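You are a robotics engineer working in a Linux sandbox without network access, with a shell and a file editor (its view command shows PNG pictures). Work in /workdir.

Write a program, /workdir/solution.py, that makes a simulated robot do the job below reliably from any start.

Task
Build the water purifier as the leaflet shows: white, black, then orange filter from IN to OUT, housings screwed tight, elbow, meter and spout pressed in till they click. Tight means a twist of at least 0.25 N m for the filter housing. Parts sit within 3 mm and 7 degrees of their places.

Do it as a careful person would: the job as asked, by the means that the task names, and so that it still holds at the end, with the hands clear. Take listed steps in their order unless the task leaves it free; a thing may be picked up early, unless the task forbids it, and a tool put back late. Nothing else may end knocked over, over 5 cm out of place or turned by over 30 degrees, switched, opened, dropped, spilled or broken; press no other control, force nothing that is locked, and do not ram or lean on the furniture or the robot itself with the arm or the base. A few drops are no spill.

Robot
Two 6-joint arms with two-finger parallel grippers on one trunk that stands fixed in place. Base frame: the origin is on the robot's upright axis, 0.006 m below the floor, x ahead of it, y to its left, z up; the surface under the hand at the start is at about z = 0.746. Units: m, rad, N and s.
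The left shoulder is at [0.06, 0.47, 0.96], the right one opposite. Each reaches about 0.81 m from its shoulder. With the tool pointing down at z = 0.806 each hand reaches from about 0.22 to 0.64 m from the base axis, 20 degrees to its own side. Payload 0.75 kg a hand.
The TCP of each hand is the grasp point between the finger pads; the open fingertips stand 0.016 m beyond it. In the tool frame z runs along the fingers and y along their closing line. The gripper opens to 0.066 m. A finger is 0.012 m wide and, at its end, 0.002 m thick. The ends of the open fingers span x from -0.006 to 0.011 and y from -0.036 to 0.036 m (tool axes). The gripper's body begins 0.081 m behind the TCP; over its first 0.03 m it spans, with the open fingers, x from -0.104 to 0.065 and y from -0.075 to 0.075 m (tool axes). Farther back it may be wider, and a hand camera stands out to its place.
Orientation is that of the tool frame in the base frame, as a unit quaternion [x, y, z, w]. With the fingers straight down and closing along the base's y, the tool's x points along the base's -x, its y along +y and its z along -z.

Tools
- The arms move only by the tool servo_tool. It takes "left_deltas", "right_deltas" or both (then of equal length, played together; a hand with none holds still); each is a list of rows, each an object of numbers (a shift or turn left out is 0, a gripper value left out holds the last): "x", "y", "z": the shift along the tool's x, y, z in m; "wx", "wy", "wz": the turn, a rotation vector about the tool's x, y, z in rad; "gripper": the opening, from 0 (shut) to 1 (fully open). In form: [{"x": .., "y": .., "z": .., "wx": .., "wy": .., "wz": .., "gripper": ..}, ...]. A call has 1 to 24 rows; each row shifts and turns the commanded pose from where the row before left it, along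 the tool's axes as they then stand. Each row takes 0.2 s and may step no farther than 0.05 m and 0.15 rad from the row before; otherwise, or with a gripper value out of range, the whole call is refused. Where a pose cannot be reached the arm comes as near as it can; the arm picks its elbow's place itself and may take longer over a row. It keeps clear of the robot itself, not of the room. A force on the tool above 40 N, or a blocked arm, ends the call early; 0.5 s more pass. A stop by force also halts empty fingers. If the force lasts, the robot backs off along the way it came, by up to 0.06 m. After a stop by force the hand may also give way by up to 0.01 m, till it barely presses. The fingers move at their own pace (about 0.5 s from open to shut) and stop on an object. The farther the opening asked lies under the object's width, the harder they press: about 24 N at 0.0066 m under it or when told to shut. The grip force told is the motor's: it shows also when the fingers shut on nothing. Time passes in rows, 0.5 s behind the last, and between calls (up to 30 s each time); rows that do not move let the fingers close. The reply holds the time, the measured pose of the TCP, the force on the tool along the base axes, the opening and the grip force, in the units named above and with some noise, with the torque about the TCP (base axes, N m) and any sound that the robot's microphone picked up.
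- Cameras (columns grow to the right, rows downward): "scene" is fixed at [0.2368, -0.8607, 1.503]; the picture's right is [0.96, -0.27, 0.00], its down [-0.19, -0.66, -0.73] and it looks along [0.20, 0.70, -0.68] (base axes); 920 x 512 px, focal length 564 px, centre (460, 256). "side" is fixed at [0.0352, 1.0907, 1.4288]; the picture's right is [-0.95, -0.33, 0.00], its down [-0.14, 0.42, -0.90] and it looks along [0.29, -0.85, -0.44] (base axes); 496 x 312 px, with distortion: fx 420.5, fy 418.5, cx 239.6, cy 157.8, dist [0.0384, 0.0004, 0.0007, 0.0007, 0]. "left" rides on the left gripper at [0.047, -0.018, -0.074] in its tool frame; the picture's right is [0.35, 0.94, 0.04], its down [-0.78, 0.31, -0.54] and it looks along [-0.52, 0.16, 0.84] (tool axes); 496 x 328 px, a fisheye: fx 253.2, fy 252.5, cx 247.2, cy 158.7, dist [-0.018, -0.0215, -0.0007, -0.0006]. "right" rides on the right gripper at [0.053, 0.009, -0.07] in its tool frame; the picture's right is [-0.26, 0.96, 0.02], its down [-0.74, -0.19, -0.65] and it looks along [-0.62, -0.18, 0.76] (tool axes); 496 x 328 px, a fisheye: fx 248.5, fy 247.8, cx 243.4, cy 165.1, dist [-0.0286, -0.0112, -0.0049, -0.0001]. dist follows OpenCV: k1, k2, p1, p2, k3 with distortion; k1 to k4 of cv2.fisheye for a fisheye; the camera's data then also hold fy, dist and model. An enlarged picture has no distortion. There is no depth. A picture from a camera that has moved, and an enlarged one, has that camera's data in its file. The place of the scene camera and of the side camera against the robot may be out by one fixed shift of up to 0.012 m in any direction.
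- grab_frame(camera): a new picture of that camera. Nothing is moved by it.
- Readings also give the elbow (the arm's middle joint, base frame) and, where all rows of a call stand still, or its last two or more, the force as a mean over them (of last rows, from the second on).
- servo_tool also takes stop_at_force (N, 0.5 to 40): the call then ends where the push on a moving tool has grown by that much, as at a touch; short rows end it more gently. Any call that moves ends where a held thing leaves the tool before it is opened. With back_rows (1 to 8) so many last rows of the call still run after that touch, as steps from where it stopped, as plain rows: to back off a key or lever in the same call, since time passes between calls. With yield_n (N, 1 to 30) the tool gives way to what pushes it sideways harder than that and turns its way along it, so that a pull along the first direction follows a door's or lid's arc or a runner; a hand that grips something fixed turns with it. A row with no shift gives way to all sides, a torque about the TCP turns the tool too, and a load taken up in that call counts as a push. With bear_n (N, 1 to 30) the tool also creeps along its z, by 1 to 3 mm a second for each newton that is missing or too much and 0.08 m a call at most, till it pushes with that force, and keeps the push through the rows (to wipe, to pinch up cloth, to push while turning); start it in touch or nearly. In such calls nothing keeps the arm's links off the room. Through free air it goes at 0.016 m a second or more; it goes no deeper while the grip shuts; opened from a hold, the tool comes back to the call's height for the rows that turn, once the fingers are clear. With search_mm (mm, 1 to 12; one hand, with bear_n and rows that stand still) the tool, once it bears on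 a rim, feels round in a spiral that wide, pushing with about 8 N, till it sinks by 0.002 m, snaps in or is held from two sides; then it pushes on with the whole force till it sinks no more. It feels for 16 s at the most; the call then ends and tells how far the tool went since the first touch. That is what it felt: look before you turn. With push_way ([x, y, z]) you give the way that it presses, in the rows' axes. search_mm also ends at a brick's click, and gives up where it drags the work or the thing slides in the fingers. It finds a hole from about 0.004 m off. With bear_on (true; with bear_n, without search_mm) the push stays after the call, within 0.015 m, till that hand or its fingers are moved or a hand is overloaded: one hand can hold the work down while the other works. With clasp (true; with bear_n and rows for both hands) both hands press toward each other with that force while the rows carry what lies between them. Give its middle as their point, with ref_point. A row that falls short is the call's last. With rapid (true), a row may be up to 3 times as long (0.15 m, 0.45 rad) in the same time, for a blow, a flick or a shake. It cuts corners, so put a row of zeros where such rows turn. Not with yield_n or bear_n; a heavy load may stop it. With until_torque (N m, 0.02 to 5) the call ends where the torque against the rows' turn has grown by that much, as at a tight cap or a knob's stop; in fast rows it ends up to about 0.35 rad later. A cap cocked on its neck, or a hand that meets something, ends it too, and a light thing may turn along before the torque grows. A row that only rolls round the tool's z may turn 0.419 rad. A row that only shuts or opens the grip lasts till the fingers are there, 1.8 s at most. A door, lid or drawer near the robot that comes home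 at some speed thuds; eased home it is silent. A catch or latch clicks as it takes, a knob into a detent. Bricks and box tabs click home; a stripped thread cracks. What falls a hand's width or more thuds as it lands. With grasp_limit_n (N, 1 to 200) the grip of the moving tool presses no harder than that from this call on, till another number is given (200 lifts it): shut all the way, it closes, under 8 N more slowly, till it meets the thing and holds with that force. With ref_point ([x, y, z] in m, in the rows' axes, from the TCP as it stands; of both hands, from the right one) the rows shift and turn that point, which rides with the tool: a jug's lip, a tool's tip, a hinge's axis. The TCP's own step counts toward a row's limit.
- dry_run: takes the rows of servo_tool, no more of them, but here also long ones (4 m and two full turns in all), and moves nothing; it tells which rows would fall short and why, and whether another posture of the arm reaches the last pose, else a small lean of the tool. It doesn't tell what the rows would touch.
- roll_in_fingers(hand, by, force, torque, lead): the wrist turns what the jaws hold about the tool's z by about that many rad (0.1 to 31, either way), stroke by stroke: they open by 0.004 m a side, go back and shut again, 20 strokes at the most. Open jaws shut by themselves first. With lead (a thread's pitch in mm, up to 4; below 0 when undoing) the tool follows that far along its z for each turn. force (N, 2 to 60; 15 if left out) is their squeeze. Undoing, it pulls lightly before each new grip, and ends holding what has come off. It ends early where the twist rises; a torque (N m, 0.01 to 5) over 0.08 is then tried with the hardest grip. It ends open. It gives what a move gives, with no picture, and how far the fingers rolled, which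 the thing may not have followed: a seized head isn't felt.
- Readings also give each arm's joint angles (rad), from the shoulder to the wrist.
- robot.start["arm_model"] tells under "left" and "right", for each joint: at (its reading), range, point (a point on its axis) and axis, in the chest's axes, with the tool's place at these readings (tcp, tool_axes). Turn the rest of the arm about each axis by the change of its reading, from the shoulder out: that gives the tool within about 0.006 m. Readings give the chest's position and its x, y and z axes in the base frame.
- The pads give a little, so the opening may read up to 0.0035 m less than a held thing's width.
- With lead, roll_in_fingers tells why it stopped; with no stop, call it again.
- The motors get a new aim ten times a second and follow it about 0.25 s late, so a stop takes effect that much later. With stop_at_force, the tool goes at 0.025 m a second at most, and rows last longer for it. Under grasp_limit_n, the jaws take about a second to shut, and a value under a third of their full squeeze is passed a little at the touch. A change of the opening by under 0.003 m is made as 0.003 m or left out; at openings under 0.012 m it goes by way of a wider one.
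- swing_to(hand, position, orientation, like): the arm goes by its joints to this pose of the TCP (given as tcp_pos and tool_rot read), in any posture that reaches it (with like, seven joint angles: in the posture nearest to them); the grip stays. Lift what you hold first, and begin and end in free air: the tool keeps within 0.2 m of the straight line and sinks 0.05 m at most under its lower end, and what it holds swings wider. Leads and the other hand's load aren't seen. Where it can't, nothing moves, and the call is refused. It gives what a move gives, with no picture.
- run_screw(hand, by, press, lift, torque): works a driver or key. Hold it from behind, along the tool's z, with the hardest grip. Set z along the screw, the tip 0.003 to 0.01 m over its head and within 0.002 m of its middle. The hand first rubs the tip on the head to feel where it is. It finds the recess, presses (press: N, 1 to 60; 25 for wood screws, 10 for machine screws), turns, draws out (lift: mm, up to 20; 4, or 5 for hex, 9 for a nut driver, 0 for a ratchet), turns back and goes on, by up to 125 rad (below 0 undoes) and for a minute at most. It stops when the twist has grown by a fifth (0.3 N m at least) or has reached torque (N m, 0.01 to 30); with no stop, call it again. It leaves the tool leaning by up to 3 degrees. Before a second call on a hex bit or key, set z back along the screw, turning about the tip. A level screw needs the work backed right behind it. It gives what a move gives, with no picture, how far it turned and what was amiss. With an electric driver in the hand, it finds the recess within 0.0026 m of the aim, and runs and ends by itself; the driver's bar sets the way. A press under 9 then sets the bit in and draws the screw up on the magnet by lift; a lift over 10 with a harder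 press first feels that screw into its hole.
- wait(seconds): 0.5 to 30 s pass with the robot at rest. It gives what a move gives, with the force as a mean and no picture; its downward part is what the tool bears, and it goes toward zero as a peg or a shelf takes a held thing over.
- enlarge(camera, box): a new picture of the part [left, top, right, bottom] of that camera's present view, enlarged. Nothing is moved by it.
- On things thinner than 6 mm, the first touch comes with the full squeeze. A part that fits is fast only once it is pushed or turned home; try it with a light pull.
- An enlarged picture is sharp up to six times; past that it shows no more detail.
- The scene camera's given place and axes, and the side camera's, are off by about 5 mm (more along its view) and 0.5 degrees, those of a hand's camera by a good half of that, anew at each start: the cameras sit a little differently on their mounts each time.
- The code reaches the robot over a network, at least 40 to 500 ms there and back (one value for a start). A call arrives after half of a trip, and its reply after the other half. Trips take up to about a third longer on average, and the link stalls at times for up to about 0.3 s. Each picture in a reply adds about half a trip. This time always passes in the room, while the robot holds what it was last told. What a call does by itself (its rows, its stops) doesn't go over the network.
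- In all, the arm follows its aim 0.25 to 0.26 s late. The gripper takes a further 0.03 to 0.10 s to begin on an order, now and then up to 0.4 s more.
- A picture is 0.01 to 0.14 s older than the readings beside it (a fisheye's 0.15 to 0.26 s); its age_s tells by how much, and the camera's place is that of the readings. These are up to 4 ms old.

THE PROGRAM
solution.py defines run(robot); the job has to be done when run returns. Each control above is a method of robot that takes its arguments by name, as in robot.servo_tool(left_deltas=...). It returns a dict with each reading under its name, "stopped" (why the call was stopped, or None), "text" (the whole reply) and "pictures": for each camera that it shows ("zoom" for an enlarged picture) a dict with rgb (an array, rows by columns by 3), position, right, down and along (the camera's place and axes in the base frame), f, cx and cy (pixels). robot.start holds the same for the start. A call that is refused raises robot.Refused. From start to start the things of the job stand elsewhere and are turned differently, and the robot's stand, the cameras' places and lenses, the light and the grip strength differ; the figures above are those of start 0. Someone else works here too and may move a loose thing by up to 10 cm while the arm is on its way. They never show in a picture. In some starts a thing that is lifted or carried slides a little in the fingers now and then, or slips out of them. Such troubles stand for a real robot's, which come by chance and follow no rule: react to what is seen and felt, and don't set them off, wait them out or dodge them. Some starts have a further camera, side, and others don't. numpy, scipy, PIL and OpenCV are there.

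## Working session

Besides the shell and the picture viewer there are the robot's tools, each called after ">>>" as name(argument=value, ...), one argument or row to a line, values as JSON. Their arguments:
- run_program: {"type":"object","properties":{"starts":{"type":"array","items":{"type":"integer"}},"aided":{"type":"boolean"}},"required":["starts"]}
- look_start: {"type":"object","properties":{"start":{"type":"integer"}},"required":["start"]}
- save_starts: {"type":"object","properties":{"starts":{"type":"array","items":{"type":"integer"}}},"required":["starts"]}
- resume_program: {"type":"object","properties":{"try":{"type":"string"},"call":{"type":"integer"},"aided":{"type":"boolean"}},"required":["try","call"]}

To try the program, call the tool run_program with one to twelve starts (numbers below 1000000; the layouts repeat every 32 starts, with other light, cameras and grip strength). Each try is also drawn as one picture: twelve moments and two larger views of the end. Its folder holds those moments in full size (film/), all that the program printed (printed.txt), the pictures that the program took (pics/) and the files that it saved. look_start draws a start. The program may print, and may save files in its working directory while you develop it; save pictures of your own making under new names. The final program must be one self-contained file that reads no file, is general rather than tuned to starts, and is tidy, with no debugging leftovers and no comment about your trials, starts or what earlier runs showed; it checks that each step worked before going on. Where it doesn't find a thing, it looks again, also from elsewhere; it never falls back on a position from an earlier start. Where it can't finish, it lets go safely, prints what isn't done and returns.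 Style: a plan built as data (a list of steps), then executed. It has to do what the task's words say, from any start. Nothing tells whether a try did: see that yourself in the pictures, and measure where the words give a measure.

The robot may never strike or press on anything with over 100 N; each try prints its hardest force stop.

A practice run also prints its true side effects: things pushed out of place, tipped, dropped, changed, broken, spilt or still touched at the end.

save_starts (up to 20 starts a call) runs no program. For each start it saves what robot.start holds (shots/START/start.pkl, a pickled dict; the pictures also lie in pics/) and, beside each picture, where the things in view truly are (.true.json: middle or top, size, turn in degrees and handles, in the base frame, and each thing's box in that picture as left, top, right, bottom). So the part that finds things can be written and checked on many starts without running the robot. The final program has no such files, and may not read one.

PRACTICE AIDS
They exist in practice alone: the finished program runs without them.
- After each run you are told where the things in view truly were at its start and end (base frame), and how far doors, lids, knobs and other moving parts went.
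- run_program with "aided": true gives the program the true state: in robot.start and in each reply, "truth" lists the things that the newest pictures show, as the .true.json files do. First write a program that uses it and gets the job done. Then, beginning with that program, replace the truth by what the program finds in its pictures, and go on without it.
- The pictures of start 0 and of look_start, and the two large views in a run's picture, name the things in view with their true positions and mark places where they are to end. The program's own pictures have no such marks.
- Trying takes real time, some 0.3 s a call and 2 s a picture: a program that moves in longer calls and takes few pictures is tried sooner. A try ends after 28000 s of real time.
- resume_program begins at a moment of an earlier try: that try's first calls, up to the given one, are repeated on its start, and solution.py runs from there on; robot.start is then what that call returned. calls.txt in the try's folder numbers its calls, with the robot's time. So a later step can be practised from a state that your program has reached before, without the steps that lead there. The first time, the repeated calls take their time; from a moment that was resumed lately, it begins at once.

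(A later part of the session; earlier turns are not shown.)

```bash
cd /workdir && cat src/d_view.py; sed -n 1,171p src/f_arm.py
```

```text
# ---------------------------------------------------------------------------------------------------- pictures

CONTRASTS = np.array([[0.33, 0.34, 0.33], [1, -1, 0], [0.5, 0.5, -1]], np.float32).T
Sight = namedtuple("Sight", "points pixels normals weights colours spots spot_colours share")
Fit = namedtuple("Fit", "pose information pull edge_share colour_share seen_share extent")


def likeness(rgb, colour):
    """How well, from 0 to 1, the pixels match the colour, which is a row of the colour table."""
    logs = np.log(np.maximum(rgb, 0) + 12)
    bright = np.log(np.maximum(rgb @ CONTRASTS[:, 0], 0) + 12)
    off = (((logs[..., 0] - logs[..., 1] - colour[..., 0]) / colour[..., 2]) ** 2
           + ((logs[..., 2] - logs[..., 1] - colour[..., 1]) / colour[..., 3]) ** 2
           + (np.maximum(np.maximum(colour[..., 4] - bright, bright - colour[..., 5]), 0) / 0.25) ** 2)
    return 1 / (1 + off * off)


def sample(image, pixels, border=cv2.BORDER_CONSTANT, method=cv2.INTER_LINEAR):
    return cv2.remap(image, np.clip(pixels, -9, 9999).astype(np.float32), None, method, borderMode=border)


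def balanced(normals, weights):
    """Weights that sum to one and let no single direction of edges outweigh the others."""
    some = slice(None, None, 1 + len(weights) // 100)
    alike = np.square(np.square(np.square(normals @ normals[some].T))) @ weights[some] / weights[some].sum()
    weights = weights / (alike + 0.05)
    return weights / weights.sum()


def main_colours(sight):
    counts = np.bincount(sight.spot_colours, minlength=1)
    return np.flatnonzero(counts > 0.2 * counts.sum())


def picture_pose(picture):
    u, _, vt = np.linalg.svd(np.c_[picture["right"], picture["down"], picture["along"]])
    return pose(picture["position"], u @ vt)


class View:
    """A picture without distortion. Its poses and points are in the frame of its camera; a thing counts as found in
    it only if the least share of its edges shows."""

    def __init__(self, picture, camera):
        self.camera, self.least_share = camera, 0.3
        self.image = cv2.GaussianBlur(picture["rgb"].astype(np.float32), (0, 0), 0.7)
        self.size = np.array(self.image.shape[1::-1])
        self.focal = float(picture["f"])
        self.centre = np.array([picture["cx"], picture["cy"]]) - 0.5
        self.layers = {}

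    def project(self, points):
        return points[..., :2] * (self.focal / np.maximum(points[..., 2:], MM)) + self.centre

    def shows(self, points, border=4):
        pixels = self.project(points)
        return (points[..., 2] > 0.02) & (pixels > border).all(-1) & (pixels < self.size - 1 - border).all(-1)

    def layer(self, name, shrink):
        """The picture, its edge directions or its likeness to a colour, made smaller by that factor."""
        if (name, shrink) == ("image", 1):
            return self.image
        if (name, shrink) not in self.layers:
            while sum(layer.nbytes for layer in self.layers.values()) > 5e7:
                del self.layers[next(iter(self.layers))]
            if name == "image":
                layer = cv2.resize(self.image, None, fx=1 / shrink, fy=1 / shrink, interpolation=cv2.INTER_AREA)
            elif name == "edges":
                a = b = 0
                for contrast in CONTRASTS.T[::-1]:
                    mixed = self.layer("image", shrink) @ contrast
                    dx, dy = (cv2.Sobel(mixed, -1, *order, scale=0.25) for order in ((1, 0), (0, 1)))
                    a, b = a + dx * dx - dy * dy, b + 2 * dx * dy
                scale = 1 / (cv2.magnitude(a, b) + (0.09 * (mixed + 40)) ** 2)
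                layer = cv2.GaussianBlur(cv2.merge([a * scale, b * scale]), (0, 0), 0.8)
            else:
                layer = np.vstack([likeness(strip, COLOUR_TABLE[name])
                                   for strip in np.array_split(self.layer("image", shrink), 8)])
            self.layers[name, shrink] = layer
        return self.layers[name, shrink]

    def sight(self, shape, place, screens=()):
        """What shows of the shape at that place, behind the screens, which are pairs of a shape and its place."""
        eye = inverse(place)[:3, 3]
        local = np.vstack([shape.outline(eye), shape.spots[:, :3]])
        points, count = apply(place, local), len(shape.edges)
        facing = ~shape.hides(local, eye)
        if shape.bounds[1] > 0.04:
            facing[facing] = ~shape.hides(local[facing] + 0.05 * unit(eye - local[facing]), eye, 3 * MM)
        facing[count:] &= (shape.spot_normals * unit(eye - local[count:])).sum(1) > 0.2
        seen = facing & self.shows(points)
        for screen, screen_place in screens:
            back = inverse(screen_place)
            seen[seen] = ~screen.hides(apply(back, points[seen]), back[:3, 3], MM)
        spots, points = points[count:][seen[count:]], points[:count]
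        pixels = self.project(points)
        strides = self.project(points + shape.edges[:, 3:6] @ place[:3, :3].T * shape.edges[:, 7:8]) - pixels
        lengths = np.linalg.norm(strides, axis=1)
        normals, keep = unit(strides)[:, ::-1] * (-1, 1), seen[:count]
        return Sight(points[keep], pixels[keep], normals[keep], np.minimum(lengths[keep] / 4, 1),
                     shape.edges[keep, 8].astype(int), spots, shape.spots[seen[count:], 3].astype(int),
                     keep.sum() / max(facing[:count].sum(), 1))

    def _read(self, name, shrink, points, shifts):
        x, y, z = (np.add.outer(a, b, dtype=np.float32) for a, b in zip(shifts.T, points.T))
        scale, centre = self.focal / shrink / np.maximum(z, MM), ((self.centre + 0.5) / shrink - 0.5).tolist()
        return cv2.remap(self.layer(name, shrink), (x * scale + centre[0]).astype(np.float32, copy=False),
                         (y * scale + centre[1]).astype(np.float32, copy=False), cv2.INTER_LINEAR)

    def colour_scores(self, sight, shifts, shrink=1):
        """How well the colours of the sight match the picture after each of the shifts."""
        shares = []
        for colour in main_colours(sight):
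            spots = sight.spots[sight.spot_colours == colour]
            shares.append(self._read(colour, shrink, spots[::1 + len(spots) // 12], shifts).mean(1))
        return (np.mean(shares, axis=0) + np.min(shares, axis=0)) / 2 if shares else np.full(len(shifts), 0.7)

    def search(self, sight, shifts, step, least_colour=0.0):
        """How well the sight matches the picture after each of the shifts, which lie a step apart."""
        scores = np.zeros(len(shifts))
        if len(sight.points) < 10:
            return scores
        shrink = 2.0 ** (max(0, round(2 * np.log2(step * self.focal / sight.points[:, 2].mean() / 1.5))) / 2)
        colours = self.colour_scores(sight, shifts, shrink)
        likely = np.flatnonzero(colours >= least_colour)
        if len(likely):
            some = slice(None, None, 1 + len(sight.points) // 120)
            (x, y), weights = sight.normals[some].T, balanced(sight.normals[some], sight.weights[some])
            edges = self._read("edges", shrink, sight.points[some], shifts[likely])
            match = np.maximum(edges[..., 0] * (x * x - y * y) + edges[..., 1] * (2 * x * y), -0.1)
            scores[likely] = match @ weights * (0.3 + 0.7 * colours[likely])
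        return scores

    def match(self, sight, spread):
        """For each edge point, how far along its normal the best edge of the picture lies, and how clear that is."""
        steps = np.arange(-np.ceil(2 * spread) - 3, np.ceil(2 * spread) + 3.1, 0.5)
        lines = sight.pixels[:, None] + sight.normals[:, None] * steps[:, None]
        along = (sight.normals[:, ::-1] * (1, -1))[:, None]
        profiles = sum(sample(self.image, lines + k * along, cv2.BORDER_REPLICATE, cv2.INTER_CUBIC)
                       for k in (-1, 0, 1)) / 3
        slope = np.linalg.norm((profiles[:, 4:] - profiles[:, :-4]) @ CONTRASTS, axis=2)
        before, here, after = slope[:, :-2], slope[:, 1:-1], slope[:, 2:]
        contrast = here / (profiles[:, 3:-3] @ CONTRASTS[:, 0] + 40)
        alike = likeness(profiles, COLOUR_TABLE[sight.colours][:, None])
        bounding = 0.35 + 0.4 * np.abs(alike[:, 6:] - alike[:, :-6]) + 0.25 * np.maximum(alike[:, 6:], alike[:, :-6])
        clear = ((here >= before) & (here > after) & (contrast > 0.03)) * contrast / (contrast + 0.1) * bounding
        best = (np.arange(len(clear)), (clear * np.exp(-0.5 * (steps[3:-3] / spread) ** 2)).argmax(1))
        bend = np.minimum(before[best] - 2 * here[best] + after[best], -1e-6)
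        return steps[3:-3][best[1]] + np.clip(0.25 * (before[best] - after[best]) / bend, -0.5, 0.5), clear[best]

    def slopes(self, sight, pivot):
        """How each edge point moves along its normal with a twist about the pivot."""
        points = sight.points
        rates = np.c_[sight.normals, -(sight.normals * points[:, :2]).sum(1) / points[:, 2]]
        rates *= self.focal / points[:, 2:]
        return np.c_[rates, cross(points - pivot, rates)]

    def fit(self, shape, place, expected, doubt, screens=(), reach=2 * MM):
        """Draws the shape from the place onto the edges within reach; the expected place and its doubt restrain it."""
        restraint = np.linalg.inv(doubt + np.diag(np.square([0.3 * MM] * 3 + [0.3 * DEG] * 3)))
        sight = self.sight(shape, place, screens)
        if len(sight.points) < 12:
            return None
        scale = self.focal / np.median(sight.points[:, 2])
        noise = np.hypot(0.4, 0.15 * MM * scale)
        for spread in np.geomspace(np.clip(reach * scale, 2.5, 12), 1.0 + noise / 2, 5):
            offsets, clear = self.match(sight, spread)
            slopes, twist, gone = self.slopes(sight, place[:3, 3]), np.zeros(6), twist_between(expected, place)
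            for _ in range(3):
                weights = clear * sight.weights / (1 + ((offsets - slopes @ twist) / (0.6 * spread)) ** 2) ** 1.5
                weights *= 30 / max(weights.sum(), 8) / noise ** 2
                information = slopes.T @ (slopes * weights[:, None])
                twist = np.linalg.solve(information + restraint, slopes.T @ (weights * offsets) - restraint @ gone)
            offsets = offsets - slopes @ twist
            share = balanced(sight.normals, sight.weights) @ ((clear > 0.1) & (np.abs(offsets) < 0.6 + noise))
            place = nudged(place, twist)
            sight = self.sight(shape, place, screens)
            if len(sight.points) < 12:
                return None
        spots = sample(self.image, self.project(sight.spots)[None])[0] if len(sight.spots) else np.zeros((0, 3))
        alike = likeness(spots, COLOUR_TABLE[sight.spot_colours])
        colours = [alike[sight.spot_colours == colour].mean() for colour in main_colours(sight)]
        return Fit(place, information, slopes.T @ (weights * offsets), share, min(colours, default=0.7), sight.share,
                   2 * norm(sight.pixels.std(0)) / scale)

    def find(self, shape, expected, doubt, screens=()):
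        """The best fit of the shape within the doubt of the expected place, if any."""
        sight = self.sight(shape, expected, screens)
        if len(sight.points) < 12:
            return None
        middle = sight.points.mean(0)
        scale = self.focal / middle[2]
        extent = norm(sight.pixels.std(0)) / scale
        slopes = self.slopes(sight, middle) / scale
        moves = slopes.T @ slopes / len(slopes)
        bends = moves[3:, 3:] - moves[3:, :2] @ np.linalg.solve(moves[:2, :2] + 1e-4 * np.eye(2), moves[:2, 3:])
        root = np.linalg.cholesky(doubt[3:, 3:] + 1e-10 * np.eye(3))
        strengths, ways = np.linalg.eigh(root.T @ bends @ root)
        blur, widest = np.sqrt(np.maximum(strengths[1:], 0)) * 2
        blur = max(blur, 2 / scale, widest / 5)
        swing = doubt[:, 3:] @ np.linalg.solve(root.T, ways[:, 2])
        turns = int(1.3 * widest / blur)
        narrow = doubt - np.outer(swing, swing) * (1 - 1 / (1 + 2 * turns) ** 2)
        arm = lever(middle - expected[:3, 3])[:3]
        shifts, odds, step = shift_grid(arm @ narrow @ arm.T, middle, extent, max(1.5 / scale, 0.4 * MM, blur / 2))
        guesses, scores = [], []
        for sigmas in np.arange(-turns, turns + 1) * 2 * blur / max(widest, 1e-9):
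            place = nudged(expected, swing * sigmas)
            found = self.search(self.sight(shape, place, screens) if sigmas else sight, shifts, step)
            found *= 1 - 0.02 * (odds + sigmas ** 2)
            for i in peaks(shifts, found, 3 * step + blur, 2, 0):
                guesses.append(shifted(place, shifts[i]))
                scores.append(found[i])
        fits = [self.fit(shape, guesses[i], expected, doubt, screens, step + blur)
                for i in np.argsort(scores)[::-1][:3] if scores[i] > 0.8 * max(scores)]
        return max(filter(None, fits), key=quality, default=None)

    def find_any(self, shape, expected, doubt, screens, twins):
        """The best fit of the shape at the expected place or at a twin of that, and the offset of its place."""
        best = self.find(shape, expected, doubt, screens), pose()
        for twin in twins:
            arm = lever(expected[:3, :3] @ twin[:3, 3])
            fit = self.find(shape, expected @ twin, arm @ doubt @ arm.T, screens)
            if fit and not (best[0] and quality(best[0]) > quality(fit) - 0.02):
                best = fit, twin
        return best


def shift_grid(covariance, middle, extent, finest):
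    """Shifts that fill the doubt of a thing's place in the camera, their squared sigmas, and their step."""
    squash = np.diag([1, 1, extent / norm(middle)]) @ turn_onto(Z, unit(middle)).T
    variances, ways = np.linalg.eigh(squash @ covariance @ squash.T)
    widths = 3 * np.sqrt(np.maximum(variances, 1e-12))
    step = max(finest, np.sqrt(widths[1] * widths[2]) / 20, np.prod(widths) ** (1 / 3) / 7)
    lines = [np.arange(-count, count + 1) * step for count in np.round(widths / step).astype(int)]
    cells = np.stack(np.meshgrid(*lines), -1).reshape(-1, 3)
    odds = np.sum((3 * cells / (widths + step)) ** 2, axis=1)
    return cells[odds <= 9] @ ways.T @ np.linalg.inv(squash).T, odds[odds <= 9], step


def quality(fit):
    return fit.edge_share * (0.5 + 0.5 * fit.colour_share)


def peaks(places, scores, apart, count, least):
    """The indices of the best scores whose places lie apart."""
    scores, best = np.array(scores, float), []
    while len(best) < count and len(scores) and scores.max() >= least:
        best.append(scores.argmax())
        scores[np.linalg.norm(places - places[best[-1]], axis=1) < apart] = -np.inf
    return best

# -------------------------------------------------------------------------------------------------------- arms

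FULL_OPENING = 66 * MM
SLACK = spreads(0.4, 0.15)
FRICTION = np.array([2, 12.5, 8, 2.5, 4, 2.5]) * 1e-3
STIFFNESS = np.array([200.0, 285, 270, 75, 56, 9])
JITTER = spreads(0.6, 0.16)
ROW_KEYS = ("x", "y", "z", "wx", "wy", "wz")
# Balls that cover the gripper's body: x, y, z and radius in the tool's frame, in mm.
BODY = np.array([(x, y, -97, 18) for x in (-19, 19) for y in (-30, 0, 30)]
                + [(x, y, -96, 17) for x in (-10, 10) for y in (-60, 60)]
                + [(0, 0, -130, 32), (0, 0, -165, 32), (0, 0, -200, 38), (-42, 0, -122, 18)]
                + [(x, y, z, 17) for x, z in ((-66, -108), (-88, -98), (-78, -126), (-97, -114)) for y in (-9, 9)])


def sag(side, q):
    """By how much the motors' aims must lie off a posture to bear the arm's weight."""
    tool, axes, points = links(side, q)
    middle = tool[..., None, :3, 3] - 0.1 * tool[..., None, :3, 2]
    lags = (axes * cross(middle - points, Z)).sum(-1) * (0, 0.026, 0.024, 0.11, 0.06, 0)
    lags[..., 1] += 0.04 * (axes[..., 1, :] * cross(points[..., 2, :] - points[..., 1, :], Z)).sum(-1)
    return lags


def finger_balls(opening):
    """Balls that cover both fingers: mere points on the blades, larger ones behind."""
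    balls = [(-9, 17, -60, 13), (9, 17, -60, 13)]
    for back in (0, 4, 9, 15, 22, 31, 40, 48, 56):
        near, far, thick = 8.45 + 0.2 * back, -1.55 - 0.365 * back, 1.4 + 0.45 * back
        balls += [(x, y, 16.3 - back, 0) for x, share in ((near, 1), ((near + far) / 2, 0.8), (far, 0.6))
                  for y in (0.1 * back, share * thick)]
    balls = np.array(balls) * MM + (0, opening / 2, 0, 0)
    return np.vstack([balls, balls * (1, -1, 1, 1)])


def arm_shape(side, q):
    """The bulk of an arm without its fingers, in the base frame."""
    shape, (tool, _, points) = Shape(), links(side, q)
    shape.rod(points[1] / MM - 200 * Z, points[1] / MM, 60)
    for a, b in zip(points[1:4], [*points[2:4], apply(tool, -0.1 * Z)]):
        shape.rod(a / MM, b / MM, 36)
    for box in (((-30, 30), (-75, 75), (-112, -81)), ((-105, -30), (-24, 24), (-135, -88)),
                ((-20, 20), (-55, 55), (-81, -40)), ((20, 68), (-22, 22), (-95, -68))):
        shape.hull(apply(tool, np.array(list(itertools.product(*box))) * MM) / MM)
    return shape


@functools.cache
def stand_shape():
    """The robot's platform and the feet of its arms, in the base frame."""
    shape = Shape()
    shape.hull(list(itertools.product((-300, 190), (-620, 620), (700, 850))))
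    for shoulder in SHOULDERS.values():
        shape.rod(shoulder / MM - 200 * Z, shoulder / MM + 40 * Z, 85)
    return shape


def step_size(a, b):
    """The size of the steps between frames, in rows at full pace."""
    cosine = ((a[..., :3, :3] * b[..., :3, :3]).sum((-1, -2)) - 1) / 2
    return np.maximum(np.linalg.norm(a[..., :3, 3] - b[..., :3, 3], axis=-1) / 0.048,
                      np.arccos(np.clip(cosine, -1, 1)) / 0.145)


class Drive:
    """Learns how far an arm's joints trail their aims, and aims so that they arrive."""

    def __init__(self, side, q):
        self.side = side
        self.command = tool_at(side, q + sag(side, q))
        self.bias, self.friction, self.way = np.zeros(6), FRICTION.copy(), np.zeros(6)
        self.covariance = np.diag(np.square(np.r_[np.full(6, 3e-3), 0.25 * FRICTION, np.zeros(6)]))
        self.lose_command(q)

    def lose_command(self, q):
        """The commanded pose is known only roughly, as at the start or after a stop."""
        self.command, self.way = tool_at(self.side, q + sag(self.side, q)), np.zeros(6)
        self.doubt_command(spreads(6, 1))

    def doubt_command(self, doubt):
        to_origin = lever(-self.command[:3, 3])
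        self.covariance[12:, 12:] += to_origin @ doubt @ to_origin.T

    def rows(self, q, path, push):
        """The rows that take the joints from q through the postures, with a downward push of the tool."""
        rows = []
        for before, goal in zip([q] + list(path), path):
            self.way = np.where(np.abs(goal - before) > 0.7e-3, np.sign(goal - before), self.way)
            aim = goal + sag(self.side, goal) + self.bias + self.friction * self.way
            target = tool_at(self.side, aim - joint_rates(self.side, goal)[2] * push / STIFFNESS)
            twist, count = twist_between(self.command, target), int(step_size(self.command, target)) + 1
            for _ in range(count):
                local = both(self.command[:3, :3].T) @ twist / count
                rows.append(dict(zip(ROW_KEYS, local.round(6).tolist())))
                self.command = nudged(self.command, twist / count)
        return rows

    def learn(self, before, q):
        """Takes in where the joints came to rest after a move, unless something must have held the tool up."""
        travel = min(0.03 + np.abs(q - before).sum(), 1)
        self.covariance[:6, :6] += np.diag(np.square(1e-3 * np.array([1, 3, 2.5, 2, 2, 1.5]))) * travel
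        rates = joint_rates(self.side, q)
        miss = twist_between(tool_at(self.side, q + sag(self.side, q) + self.bias + self.friction * self.way),
                             self.command)
        slopes = np.c_[rates, rates * self.way, -lever(self.command[:3, 3])]
        noise = JITTER + rates @ np.diag(np.square(self.friction * (1.12 - np.abs(self.way)))) @ rates.T
        spread = slopes @ self.covariance @ slopes.T + noise
        excess = np.abs(miss[:3]) - 4 * np.sqrt(np.diag(spread)[:3])
        if excess.max() > 0.01 or (miss[2] < 0 and excess[2] > 2.5 * MM):
            self.doubt_command(spreads(norm(miss[:3]) / MM, norm(miss[3:]) / DEG))
            return False
        gain = np.linalg.solve(spread, slopes @ self.covariance).T
        step = gain @ miss
        self.covariance -= gain @ slopes @ self.covariance
        self.bias += step[:6]
        self.friction = np.clip(self.friction + step[6:12], 0.3 * FRICTION, 2.5 * FRICTION)
        self.command = nudged(self.command, step[12:], np.zeros(3))
        return True


class Arm:
    """One arm. Its postures are the true joint angles, as far as they are known. Its way out is the opening and the
    shift that free its fingers; it shuns the frames of the hand at which something went wrong."""

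    def __init__(self, estimate, side, start):
        self.side, self.load, self.opening = side, None, FULL_OPENING
        self.way_out, self.shunned, self.tries_with_load = None, [], 0
        self.joints = Joints(estimate, side)
        self.wrist = Frame(estimate, self.joints, pose(), SLACK)
        self.hand = Frame(estimate, self.wrist, pose(), spreads(0.5, 0.2))
        tool = self.tool_in(start)
        self.joints.read = posture(side, tool)
        self.mount = inverse(tool) @ picture_pose(start["pictures"][side])
        self.camera = Frame(estimate, self.wrist, self.mount, spreads(3.5, 0.4))
        self.drive = Drive(side, self.joints.read)
        lens = self.mount[:3, 3] - 0.009 * self.mount[:3, 2]
        self.body = np.vstack([BODY * MM, np.r_[lens, 0.016], np.r_[lens * (0.65, 1, 1.15), 0.012]])

    @property
    def q(self):
        return self.joints.angles

    def tool_in(self, reply):
        return pose(reply[f"{self.side}_tcp_pos"], Rotation.from_quat(reply[f"{self.side}_tool_rot"]).as_matrix())

    def read(self, tool):
        """Takes in a reading of the tool's pose; what was learnt of the arm's slack holds only nearby."""
        q = posture(self.side, tool)
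        kept = np.exp(-np.abs(q - self.joints.read).sum() / 0.8)
        self.joints.read = q
        self.wrist.local = nudged(pose(), kept * twist_between(pose(), self.wrist.local))
        self.wrist.fade(kept)
        self.wrist.loosen((1 - kept ** 2) * SLACK)

    def posture(self, hand):
        return posture(self.side, hand @ inverse(self.wrist.local @ self.hand.local))

    def balls(self, q, opening, load=None):
        """The middles of balls that cover the forearm, the gripper and points of a load, and their radii."""
        tool, _, points = links(self.side, q)
        local = np.vstack([finger_balls(opening), self.body] + ([] if load is None else [np.c_[load, 0 * load[:, 0]]]))
        middles = local[:, :3] @ np.swapaxes(tool[..., :3, :3], -1, -2) + tool[..., None, :3, 3]
        shares = np.linspace(0.15, 1, 6)[:, None]
        forearm = points[..., None, 3, :] * (1 - shares) + points[..., None, 2, :] * shares
        return np.concatenate([middles, forearm], -2), np.r_[local[:, 3], np.full(len(shares), 0.036)]

    def screens(self, own_view):
        """The shapes with which the arm hides things, and their poses."""
        fingers = (fingers_shape(round(self.opening / MM)), self.hand.pose)
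        return [fingers] if own_view else [fingers, (arm_shape(self.side, self.q), pose())]
```

```bash
cd /workdir && cat tools/near.py; ls runs/034_start3/state | head; python3 tools/near.py 034_start3 s3 right "-0.08, 0.91, 1.41, 0.73, 1.52, -2.49" 22; grep -n "FAILMOVE\|LEG" runs/034_start3/log.txt | head -6 | cut -c1-260
```

```text
# near.py run state side q...: nearest obstacles to the arm
exec(open('/workdir/tools/off.py').read())
w=state(sys.argv[1],sys.argv[2]); c=w.cell; D=pickle.load(open(f'/workdir/runs/{sys.argv[1]}/moves.pkl','rb')); arm=c.arms[sys.argv[3]]; q=np.array(eval(sys.argv[4]))
m,r=arm.balls(q,float(sys.argv[5])*MM); T=tool_at(arm.side,q); print('tcp',T[:3,3]/MM,'x',T[:3,0].round(2)*10,'y',T[:3,1].round(2)*10,'z',T[:3,2].round(2)*10,'table',c.table.pose[2,3])
L=apply(inverse(T),m)/MM
g=m[:,2]-r-c.table.pose[2,3]; out=[(g[k],'table',L[k],r[k]) for k in np.argsort(g)[:2]]
for t in c.known:
    g=gaps_to(t.shape,t.pose,m,r); k=g.argmin(); out.append((g[k],t.name,L[k],r[k]))
for g,n,l,rr in sorted(out,key=lambda a:a[0])[:5]: print('%.0f'%(g/MM),n,l,rr)
print('links',links(arm.side,q)[2]/MM)
s0.pkl
s1.pkl
s10.pkl
s11.pkl
s12.pkl
s13.pkl
s14.pkl
s15.pkl
s16.pkl
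s17.pkl
tcp [ 468.9 -369.4  776.7] x [ 2.9 -5.  -8.1] y [-8.6 -5.   0.1] z [-4.1  7.  -5.8] table 0.7466921595099221
4 white filter [-10.  60. -96.] 0.017
13 plug [ -1.5 -11.8  16.3] 0.0
14 table [  8.5 -12.4  16.3] 0.0
14 table [  8.5 -11.   16.3] 0.0
23 orange filter [-10. -60. -96.] 0.017
links [[  60.  -470.   960. ]
 [  60.  -470.   960. ]
 [ 332.8 -491.9 1096.8]
 [ 551.8 -509.4  892.4]
 [ 551.8 -509.4  892.4]
 [ 551.8 -509.4  892.4]]
78: 113  224.0   FAILMOVE right 1 [ 4.6 -2.1  9.4 -1.2  2.  -2.4] dq [ -6.  -14.2 -10.6   3.8  15.   70.4] q [-0.08, 0.91, 1.41, 0.73, 1.52, -2.49] F [-5.9, -0.4, 20.2]
81: 115  243.0   FAILMOVE right 2 [ 3.4 -0.6  9.2 -1.3  2.1 -2.5] dq [ -2.9 -17.4  -3.3   5.4  10.   72.4] q [-0.08, 0.91, 1.41, 0.73, 1.52, -2.49] F [5.9, -3.0, 23.2]
84: 117  260.6   FAILMOVE right 1 [ 2.7  0.5 10.3 -0.8  1.3 -1.4] dq [  0.4 -20.3  -2.2   3.   12.4  50.7] q [-0.08, 0.91, 1.41, 0.73, 1.52, -2.49] F [-4.9, -0.6, 30.8]
87: 119  271.1   FAILMOVE right 1 [ 3.5  0.3 10.6 -0.2 -0.3 -0.6] dq [ -0.  -23.9   0.8   3.9   5.7  19.4] q [-0.08, 0.91, 1.42, 0.74, 1.51, -2.46] F [-1.0, -0.5, 36.5]
325: 370  784.8 LEG ring 2.3 2.4s right  tilt 25>25 w5 from [321.9 -88.9 763. ] to [ 0. 90. 17.] yaw 30 True
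339: 384  809.9 LEG ring 2.5 0.0s right held tilt 25>25 w5 from [323.2 -91.4 800.6] to [ 0. 90. 17.] yaw 10 True
```

```bash
cd /workdir && grep -n "plug" runs/034_start7/log.txt | grep -v " at \|search\|manifold" | cut -c1-150 | sed -n 1,75p
```

```text
61:  80  113.6 STEP 4 topple plug
63:  83  149.9    see right plug True e0.97 c0.86 s1.00 [-1.1 -1.8  2.6 -0.   0.  -0.1]
65:  85  151.6    see right plug True e1.00 c0.91 s1.00 [-0.1 -0.1  1.1  0.   0.  -0. ]
69:  89  156.0 CLOSED plug op 22.3 of 24.0 [-1.1  1.1 -0.6 -0.2 -0.2 -0. ]
73:  93  159.3    see right plug True e0.98 c0.80 s0.65 [ 0.1  0.1  0.9  0.5  0.  -0.1]
74:  93  159.3   INHAND plug [-0.1  0.   0.5 -0.1 -0.   0. ]
77:  97  178.0    see right plug True e0.98 c0.04 s0.65 [-0.   0.1  0.5 -0.2 -0.   0. ]
78:  97  178.0   INHAND plug [ 0.1 -0.   0.2  0.1  0.1 -0. ]
86: 106  187.1    see right plug True e0.82 c0.87 s1.00 [-0.8 -0.  -0.7  0.2  0.3 -0.1]
87: 106  187.1 SEEN plug True [ -62.9 -240.4  -18.1  -59.5   30.5   59.4]
89: 110  205.5    see right plug False e0.04 c0.05 s1.00 [-10.    1.3  -2.6  -0.7  -3.9   0.4]
90: 110  205.5 TROUBLE the plug is not where it was
97: 126  225.4 LOCATED plug True [ 422.9 -290.3  754.2] [ 338.2 -260.2  754.2] [-0.8 -0.6 -0. ]
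99: 129  263.2    see right plug True e0.68 c0.99 s1.00 [ 0.4 -1.5 -0.6  0.2 -0.1  0.2]
101: 131  264.8    see right plug True e0.70 c0.99 s1.00 [-0.2 -0.1  0.1  0.2 -0.  -0. ]
105: 135  269.4 CLOSED plug op 22.3 of 24.0 [ 0.2  0.1 -0.4 -0.1  0.2 -0. ]
109: 139  272.6    see right plug True e0.80 c0.69 s0.61 [-0.3 -1.3 -0.3  6.  -1.2 -0.3]
110: 139  272.6   INHAND plug [-0.2 -0.1  0.2 -0.7  4.1 -0. ]
113: 143  289.4    see right plug True e0.76 c0.32 s0.63 [-0.1 -0.6 -1.9  2.4 -0.5  0.2]
114: 143  289.4   INHAND plug [ 0.4  0.1 -0.2 -0.4  1.4  0. ]
123: 153  299.9    see right plug False e0.40 c0.99 s1.00 [ 8.8  3.7  0.4  0.4 -0.5  0.9]
124: 154  299.9    see side plug False e0.49 c0.54 s1.00 [  5.8   2.6 -13.7  -0.1   9.8   4.8]
125: 154  299.9 SEEN plug False None
133: 182  332.7 LOCATED plug True [ 423.8 -290.   754.4] [ 427.5 -299.6  752.9] [-0.5 -0.7  0.6]
135: 186  373.2    see right plug False e0.40 c0.71 s1.00 [ 0.4  1.4  3.7  6.  -5.3 -0.2]
136: 186  373.2 TROUBLE the plug is not where it was
159: 243  430.1 LOCATED plug True [ 427.5 -299.6  752.9] [ 427.4 -298.5  753. ] [0.6 0.6 0.5]
161: 246  465.8    see right plug True e0.65 c0.97 s1.00 [-0.1 -1.8  0.9 -7.8  2.1  0.3]
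163: 248  467.7    see right plug True e0.81 c0.47 s1.00 [-0.4 -0.3 -1.4  4.3 -1.2 -0.1]
167: 252  472.1 CLOSED plug op 22.6 of 24.0 [ 0.2  0.2  0.2 -0.   0.2 -0.1]
171: 256  475.4    see right plug True e0.74 c0.32 s0.78 [ 0.1 -0.1 -0.3  0.3 -0.   0. ]
172: 256  475.4   INHAND plug [ 0.  -0.1  0.1  0.  -0.3 -0. ]
175: 259  486.9    see right plug True e0.72 c0.69 s0.74 [-0.   0.1  2.4 -2.6  0.2 -0.5]
176: 259  486.9   INHAND plug [-0.7 -0.1 -0.8 -0.2  2.1  0.2]
185: 269  496.7    see right plug True e0.82 c0.87 s1.00 [-2.  -0.3 -0.3 -0.  -0.1  0. ]
186: 269  496.7 SEEN plug True [ -67.4 -245.   -18.1    0.9   89.1   -0.8]
188: 272  511.7    see right plug True e0.75 c0.51 s1.00 [ 0.2 -0.1  0.5 -0.3  0.2  0. ]
190: 274  513.5    see right plug True e0.79 c0.54 s1.00 [ 0.3 -0.4  0.1 -0.4  0.1  0. ]
194: 278  518.0 CLOSED plug op 22.6 of 24.0 [ 1.4  0.2  0.3 -0.2  0.1  0.1]
198: 282  521.2    see right plug True e0.88 c0.55 s0.80 [ 0.3 -0.1  0.3  1.  -1.2  0.1]
199: 282  521.2   INHAND plug [-0.1 -0.2 -0.3 -0.5 -1.  -0.1]
202: 286  531.0    see right plug True e1.00 c0.66 s0.78 [ 0.   0.   0.8  0.7 -0.6 -0. ]
203: 286  531.0   INHAND plug [-0.1 -0.  -0.5 -0.1 -0.6  0. ]
211: 294  539.7 TOPPLED plug
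214: 299  549.3 LOCATED plug True [ 424.8 -290.2  752. ] [ 429.5 -290.2  750.9] [0. 0. 1.]
516: 565  970.0 LEG plug 2.3 0.6s right  tilt 0>0 w24 from [ 456.3 -322.   752. ] to [  0.  -90.  102.5] yaw 180 True
517: 565  970.0 LEG plug 2.3 0.6s right  tilt 0>0 w24 from [ 428.9 -290.5  751.9] to [  0.  -90.  102.5] yaw 180 True
518: 565  970.0 LEG plug 2.3 0.6s right  tilt 0>0 w24 from [ 530.  -264.8  752. ] to [  0.  -90.  102.5] yaw 180 True
724: 690 1118.5 STEP 17 push a plug into the white filter
725: 690 1118.5 LEG plug 2.4 0.9s right  tilt 35>35 w24 from [ 456.4 -322.1  752.2] to [ 0.   0.  86.5] yaw -80 True
727: 694 1129.0    see right plug True e0.93 c0.99 s1.00 [ 0.4 -1.9  0.8  0.1 -0.2  0. ]
729: 696 1130.5    see right plug True e0.90 c0.99 s1.00 [-0.   0.4  0.3  0.  -0.1  0. ]
733: 700 1135.0 CLOSED plug op 22.3 of 24.0 [ 0.2 -0.  -0.4  0.2 -0.2  0.4]
737: 704 1138.0    see right plug True e0.98 c0.86 s0.61 [ 0.1  0.1  0.7 -0.3  0.1  0. ]
738: 704 1138.0   INHAND plug [ 0.   0.   0.3 -0.1 -0.2  0. ]
739: 704 1138.0 LEG plug 2.2 0.0s right held tilt 35>35 w23 from [ 457.1 -323.3  786.8] to [ 0.   0.  86.5] yaw -80 True
745: 708 1144.8    see scene plug True e0.69 c0.67 s0.54 [-0.1  0.1  0.2  0.4  0.1 -0. ]
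747: 709 1144.8    see side plug True e0.74 c0.41 s0.72 [ 0.3 -0.2 -0.3  0.2  0.2 -0.4]
749: 710 1144.8    see right plug True e0.98 c0.62 s0.61 [-0.1  0.1  0.6 -0.6  0.3  0. ]
750: 710 1144.8   INHAND plug [ 0.   0.   0.1  0.  -0.2  0. ]
784: 730 1165.7    see right plug True e1.00 c0.97 s0.79 [ 0.3  0.2 -1.  -0.3 -1.8  0.2]
786: 731 1165.7    see scene plug True e0.95 c0.56 s0.55 [ 0.2  0.4  0.8  0.2  0.1 -0.1]
788: 732 1165.7    see side plug True e0.97 c0.88 s0.47 [ 0.5 -0.4 -0.1  0.3  0.1 -0.2]
789: 732 1165.7 SEEN plug True [  0.9  89.  102.9   0.4  -1.4  71.2]
790: 732 1165.7 STEP 18 push a plug into the black filter
791: 732 1165.7 LEG plug 2.4 1.0s right  tilt 20>19 w24 from [ 428.9 -290.5  752.2] to [ 0.   0.  86.5] yaw 170 True
793: 736 1177.0    see right plug True e0.53 c1.00 s1.00 [ 0.  -4.3 -0.2 -0.1 -0.1 -0. ]
795: 738 1178.6    see right plug False e0.47 c0.99 s1.00 [ 0.2 -1.2  3.9 -0.2 -0.  -0. ]
796: 739 1178.6    see side plug True e0.75 c0.73 s1.00 [ 0.3  4.5 -6.3 -0.  -0.  -0. ]
797: 739 1178.6 TROUBLE the plug needs another hold
801: 742 1182.5 LEG plug 2.4 1.1s right  tilt 20>19 w24 from [ 420.8 -297.   751.8] to [ 0.   0.  86.5] yaw 140 True
803: 745 1186.6    see right plug True e0.91 c1.00 s1.00 [ 5.5  4.5  5.5 -0.3 -0.1 -0. ]
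805: 747 1188.2    see right plug True e0.98 c1.00 s1.00 [ 0.2  0.3  4.8 -0.1 -0.1 -0. ]
809: 751 1193.1 CLOSED plug op 22.3 of 24.0 [ 0.6 -0.2  0.8 -0.   0.2 -0.1]
813: 755 1196.3    see right plug True e0.94 c0.94 s0.61 [ 0.5 -0.6  4.6 -2.2  0.1  0.3]
```

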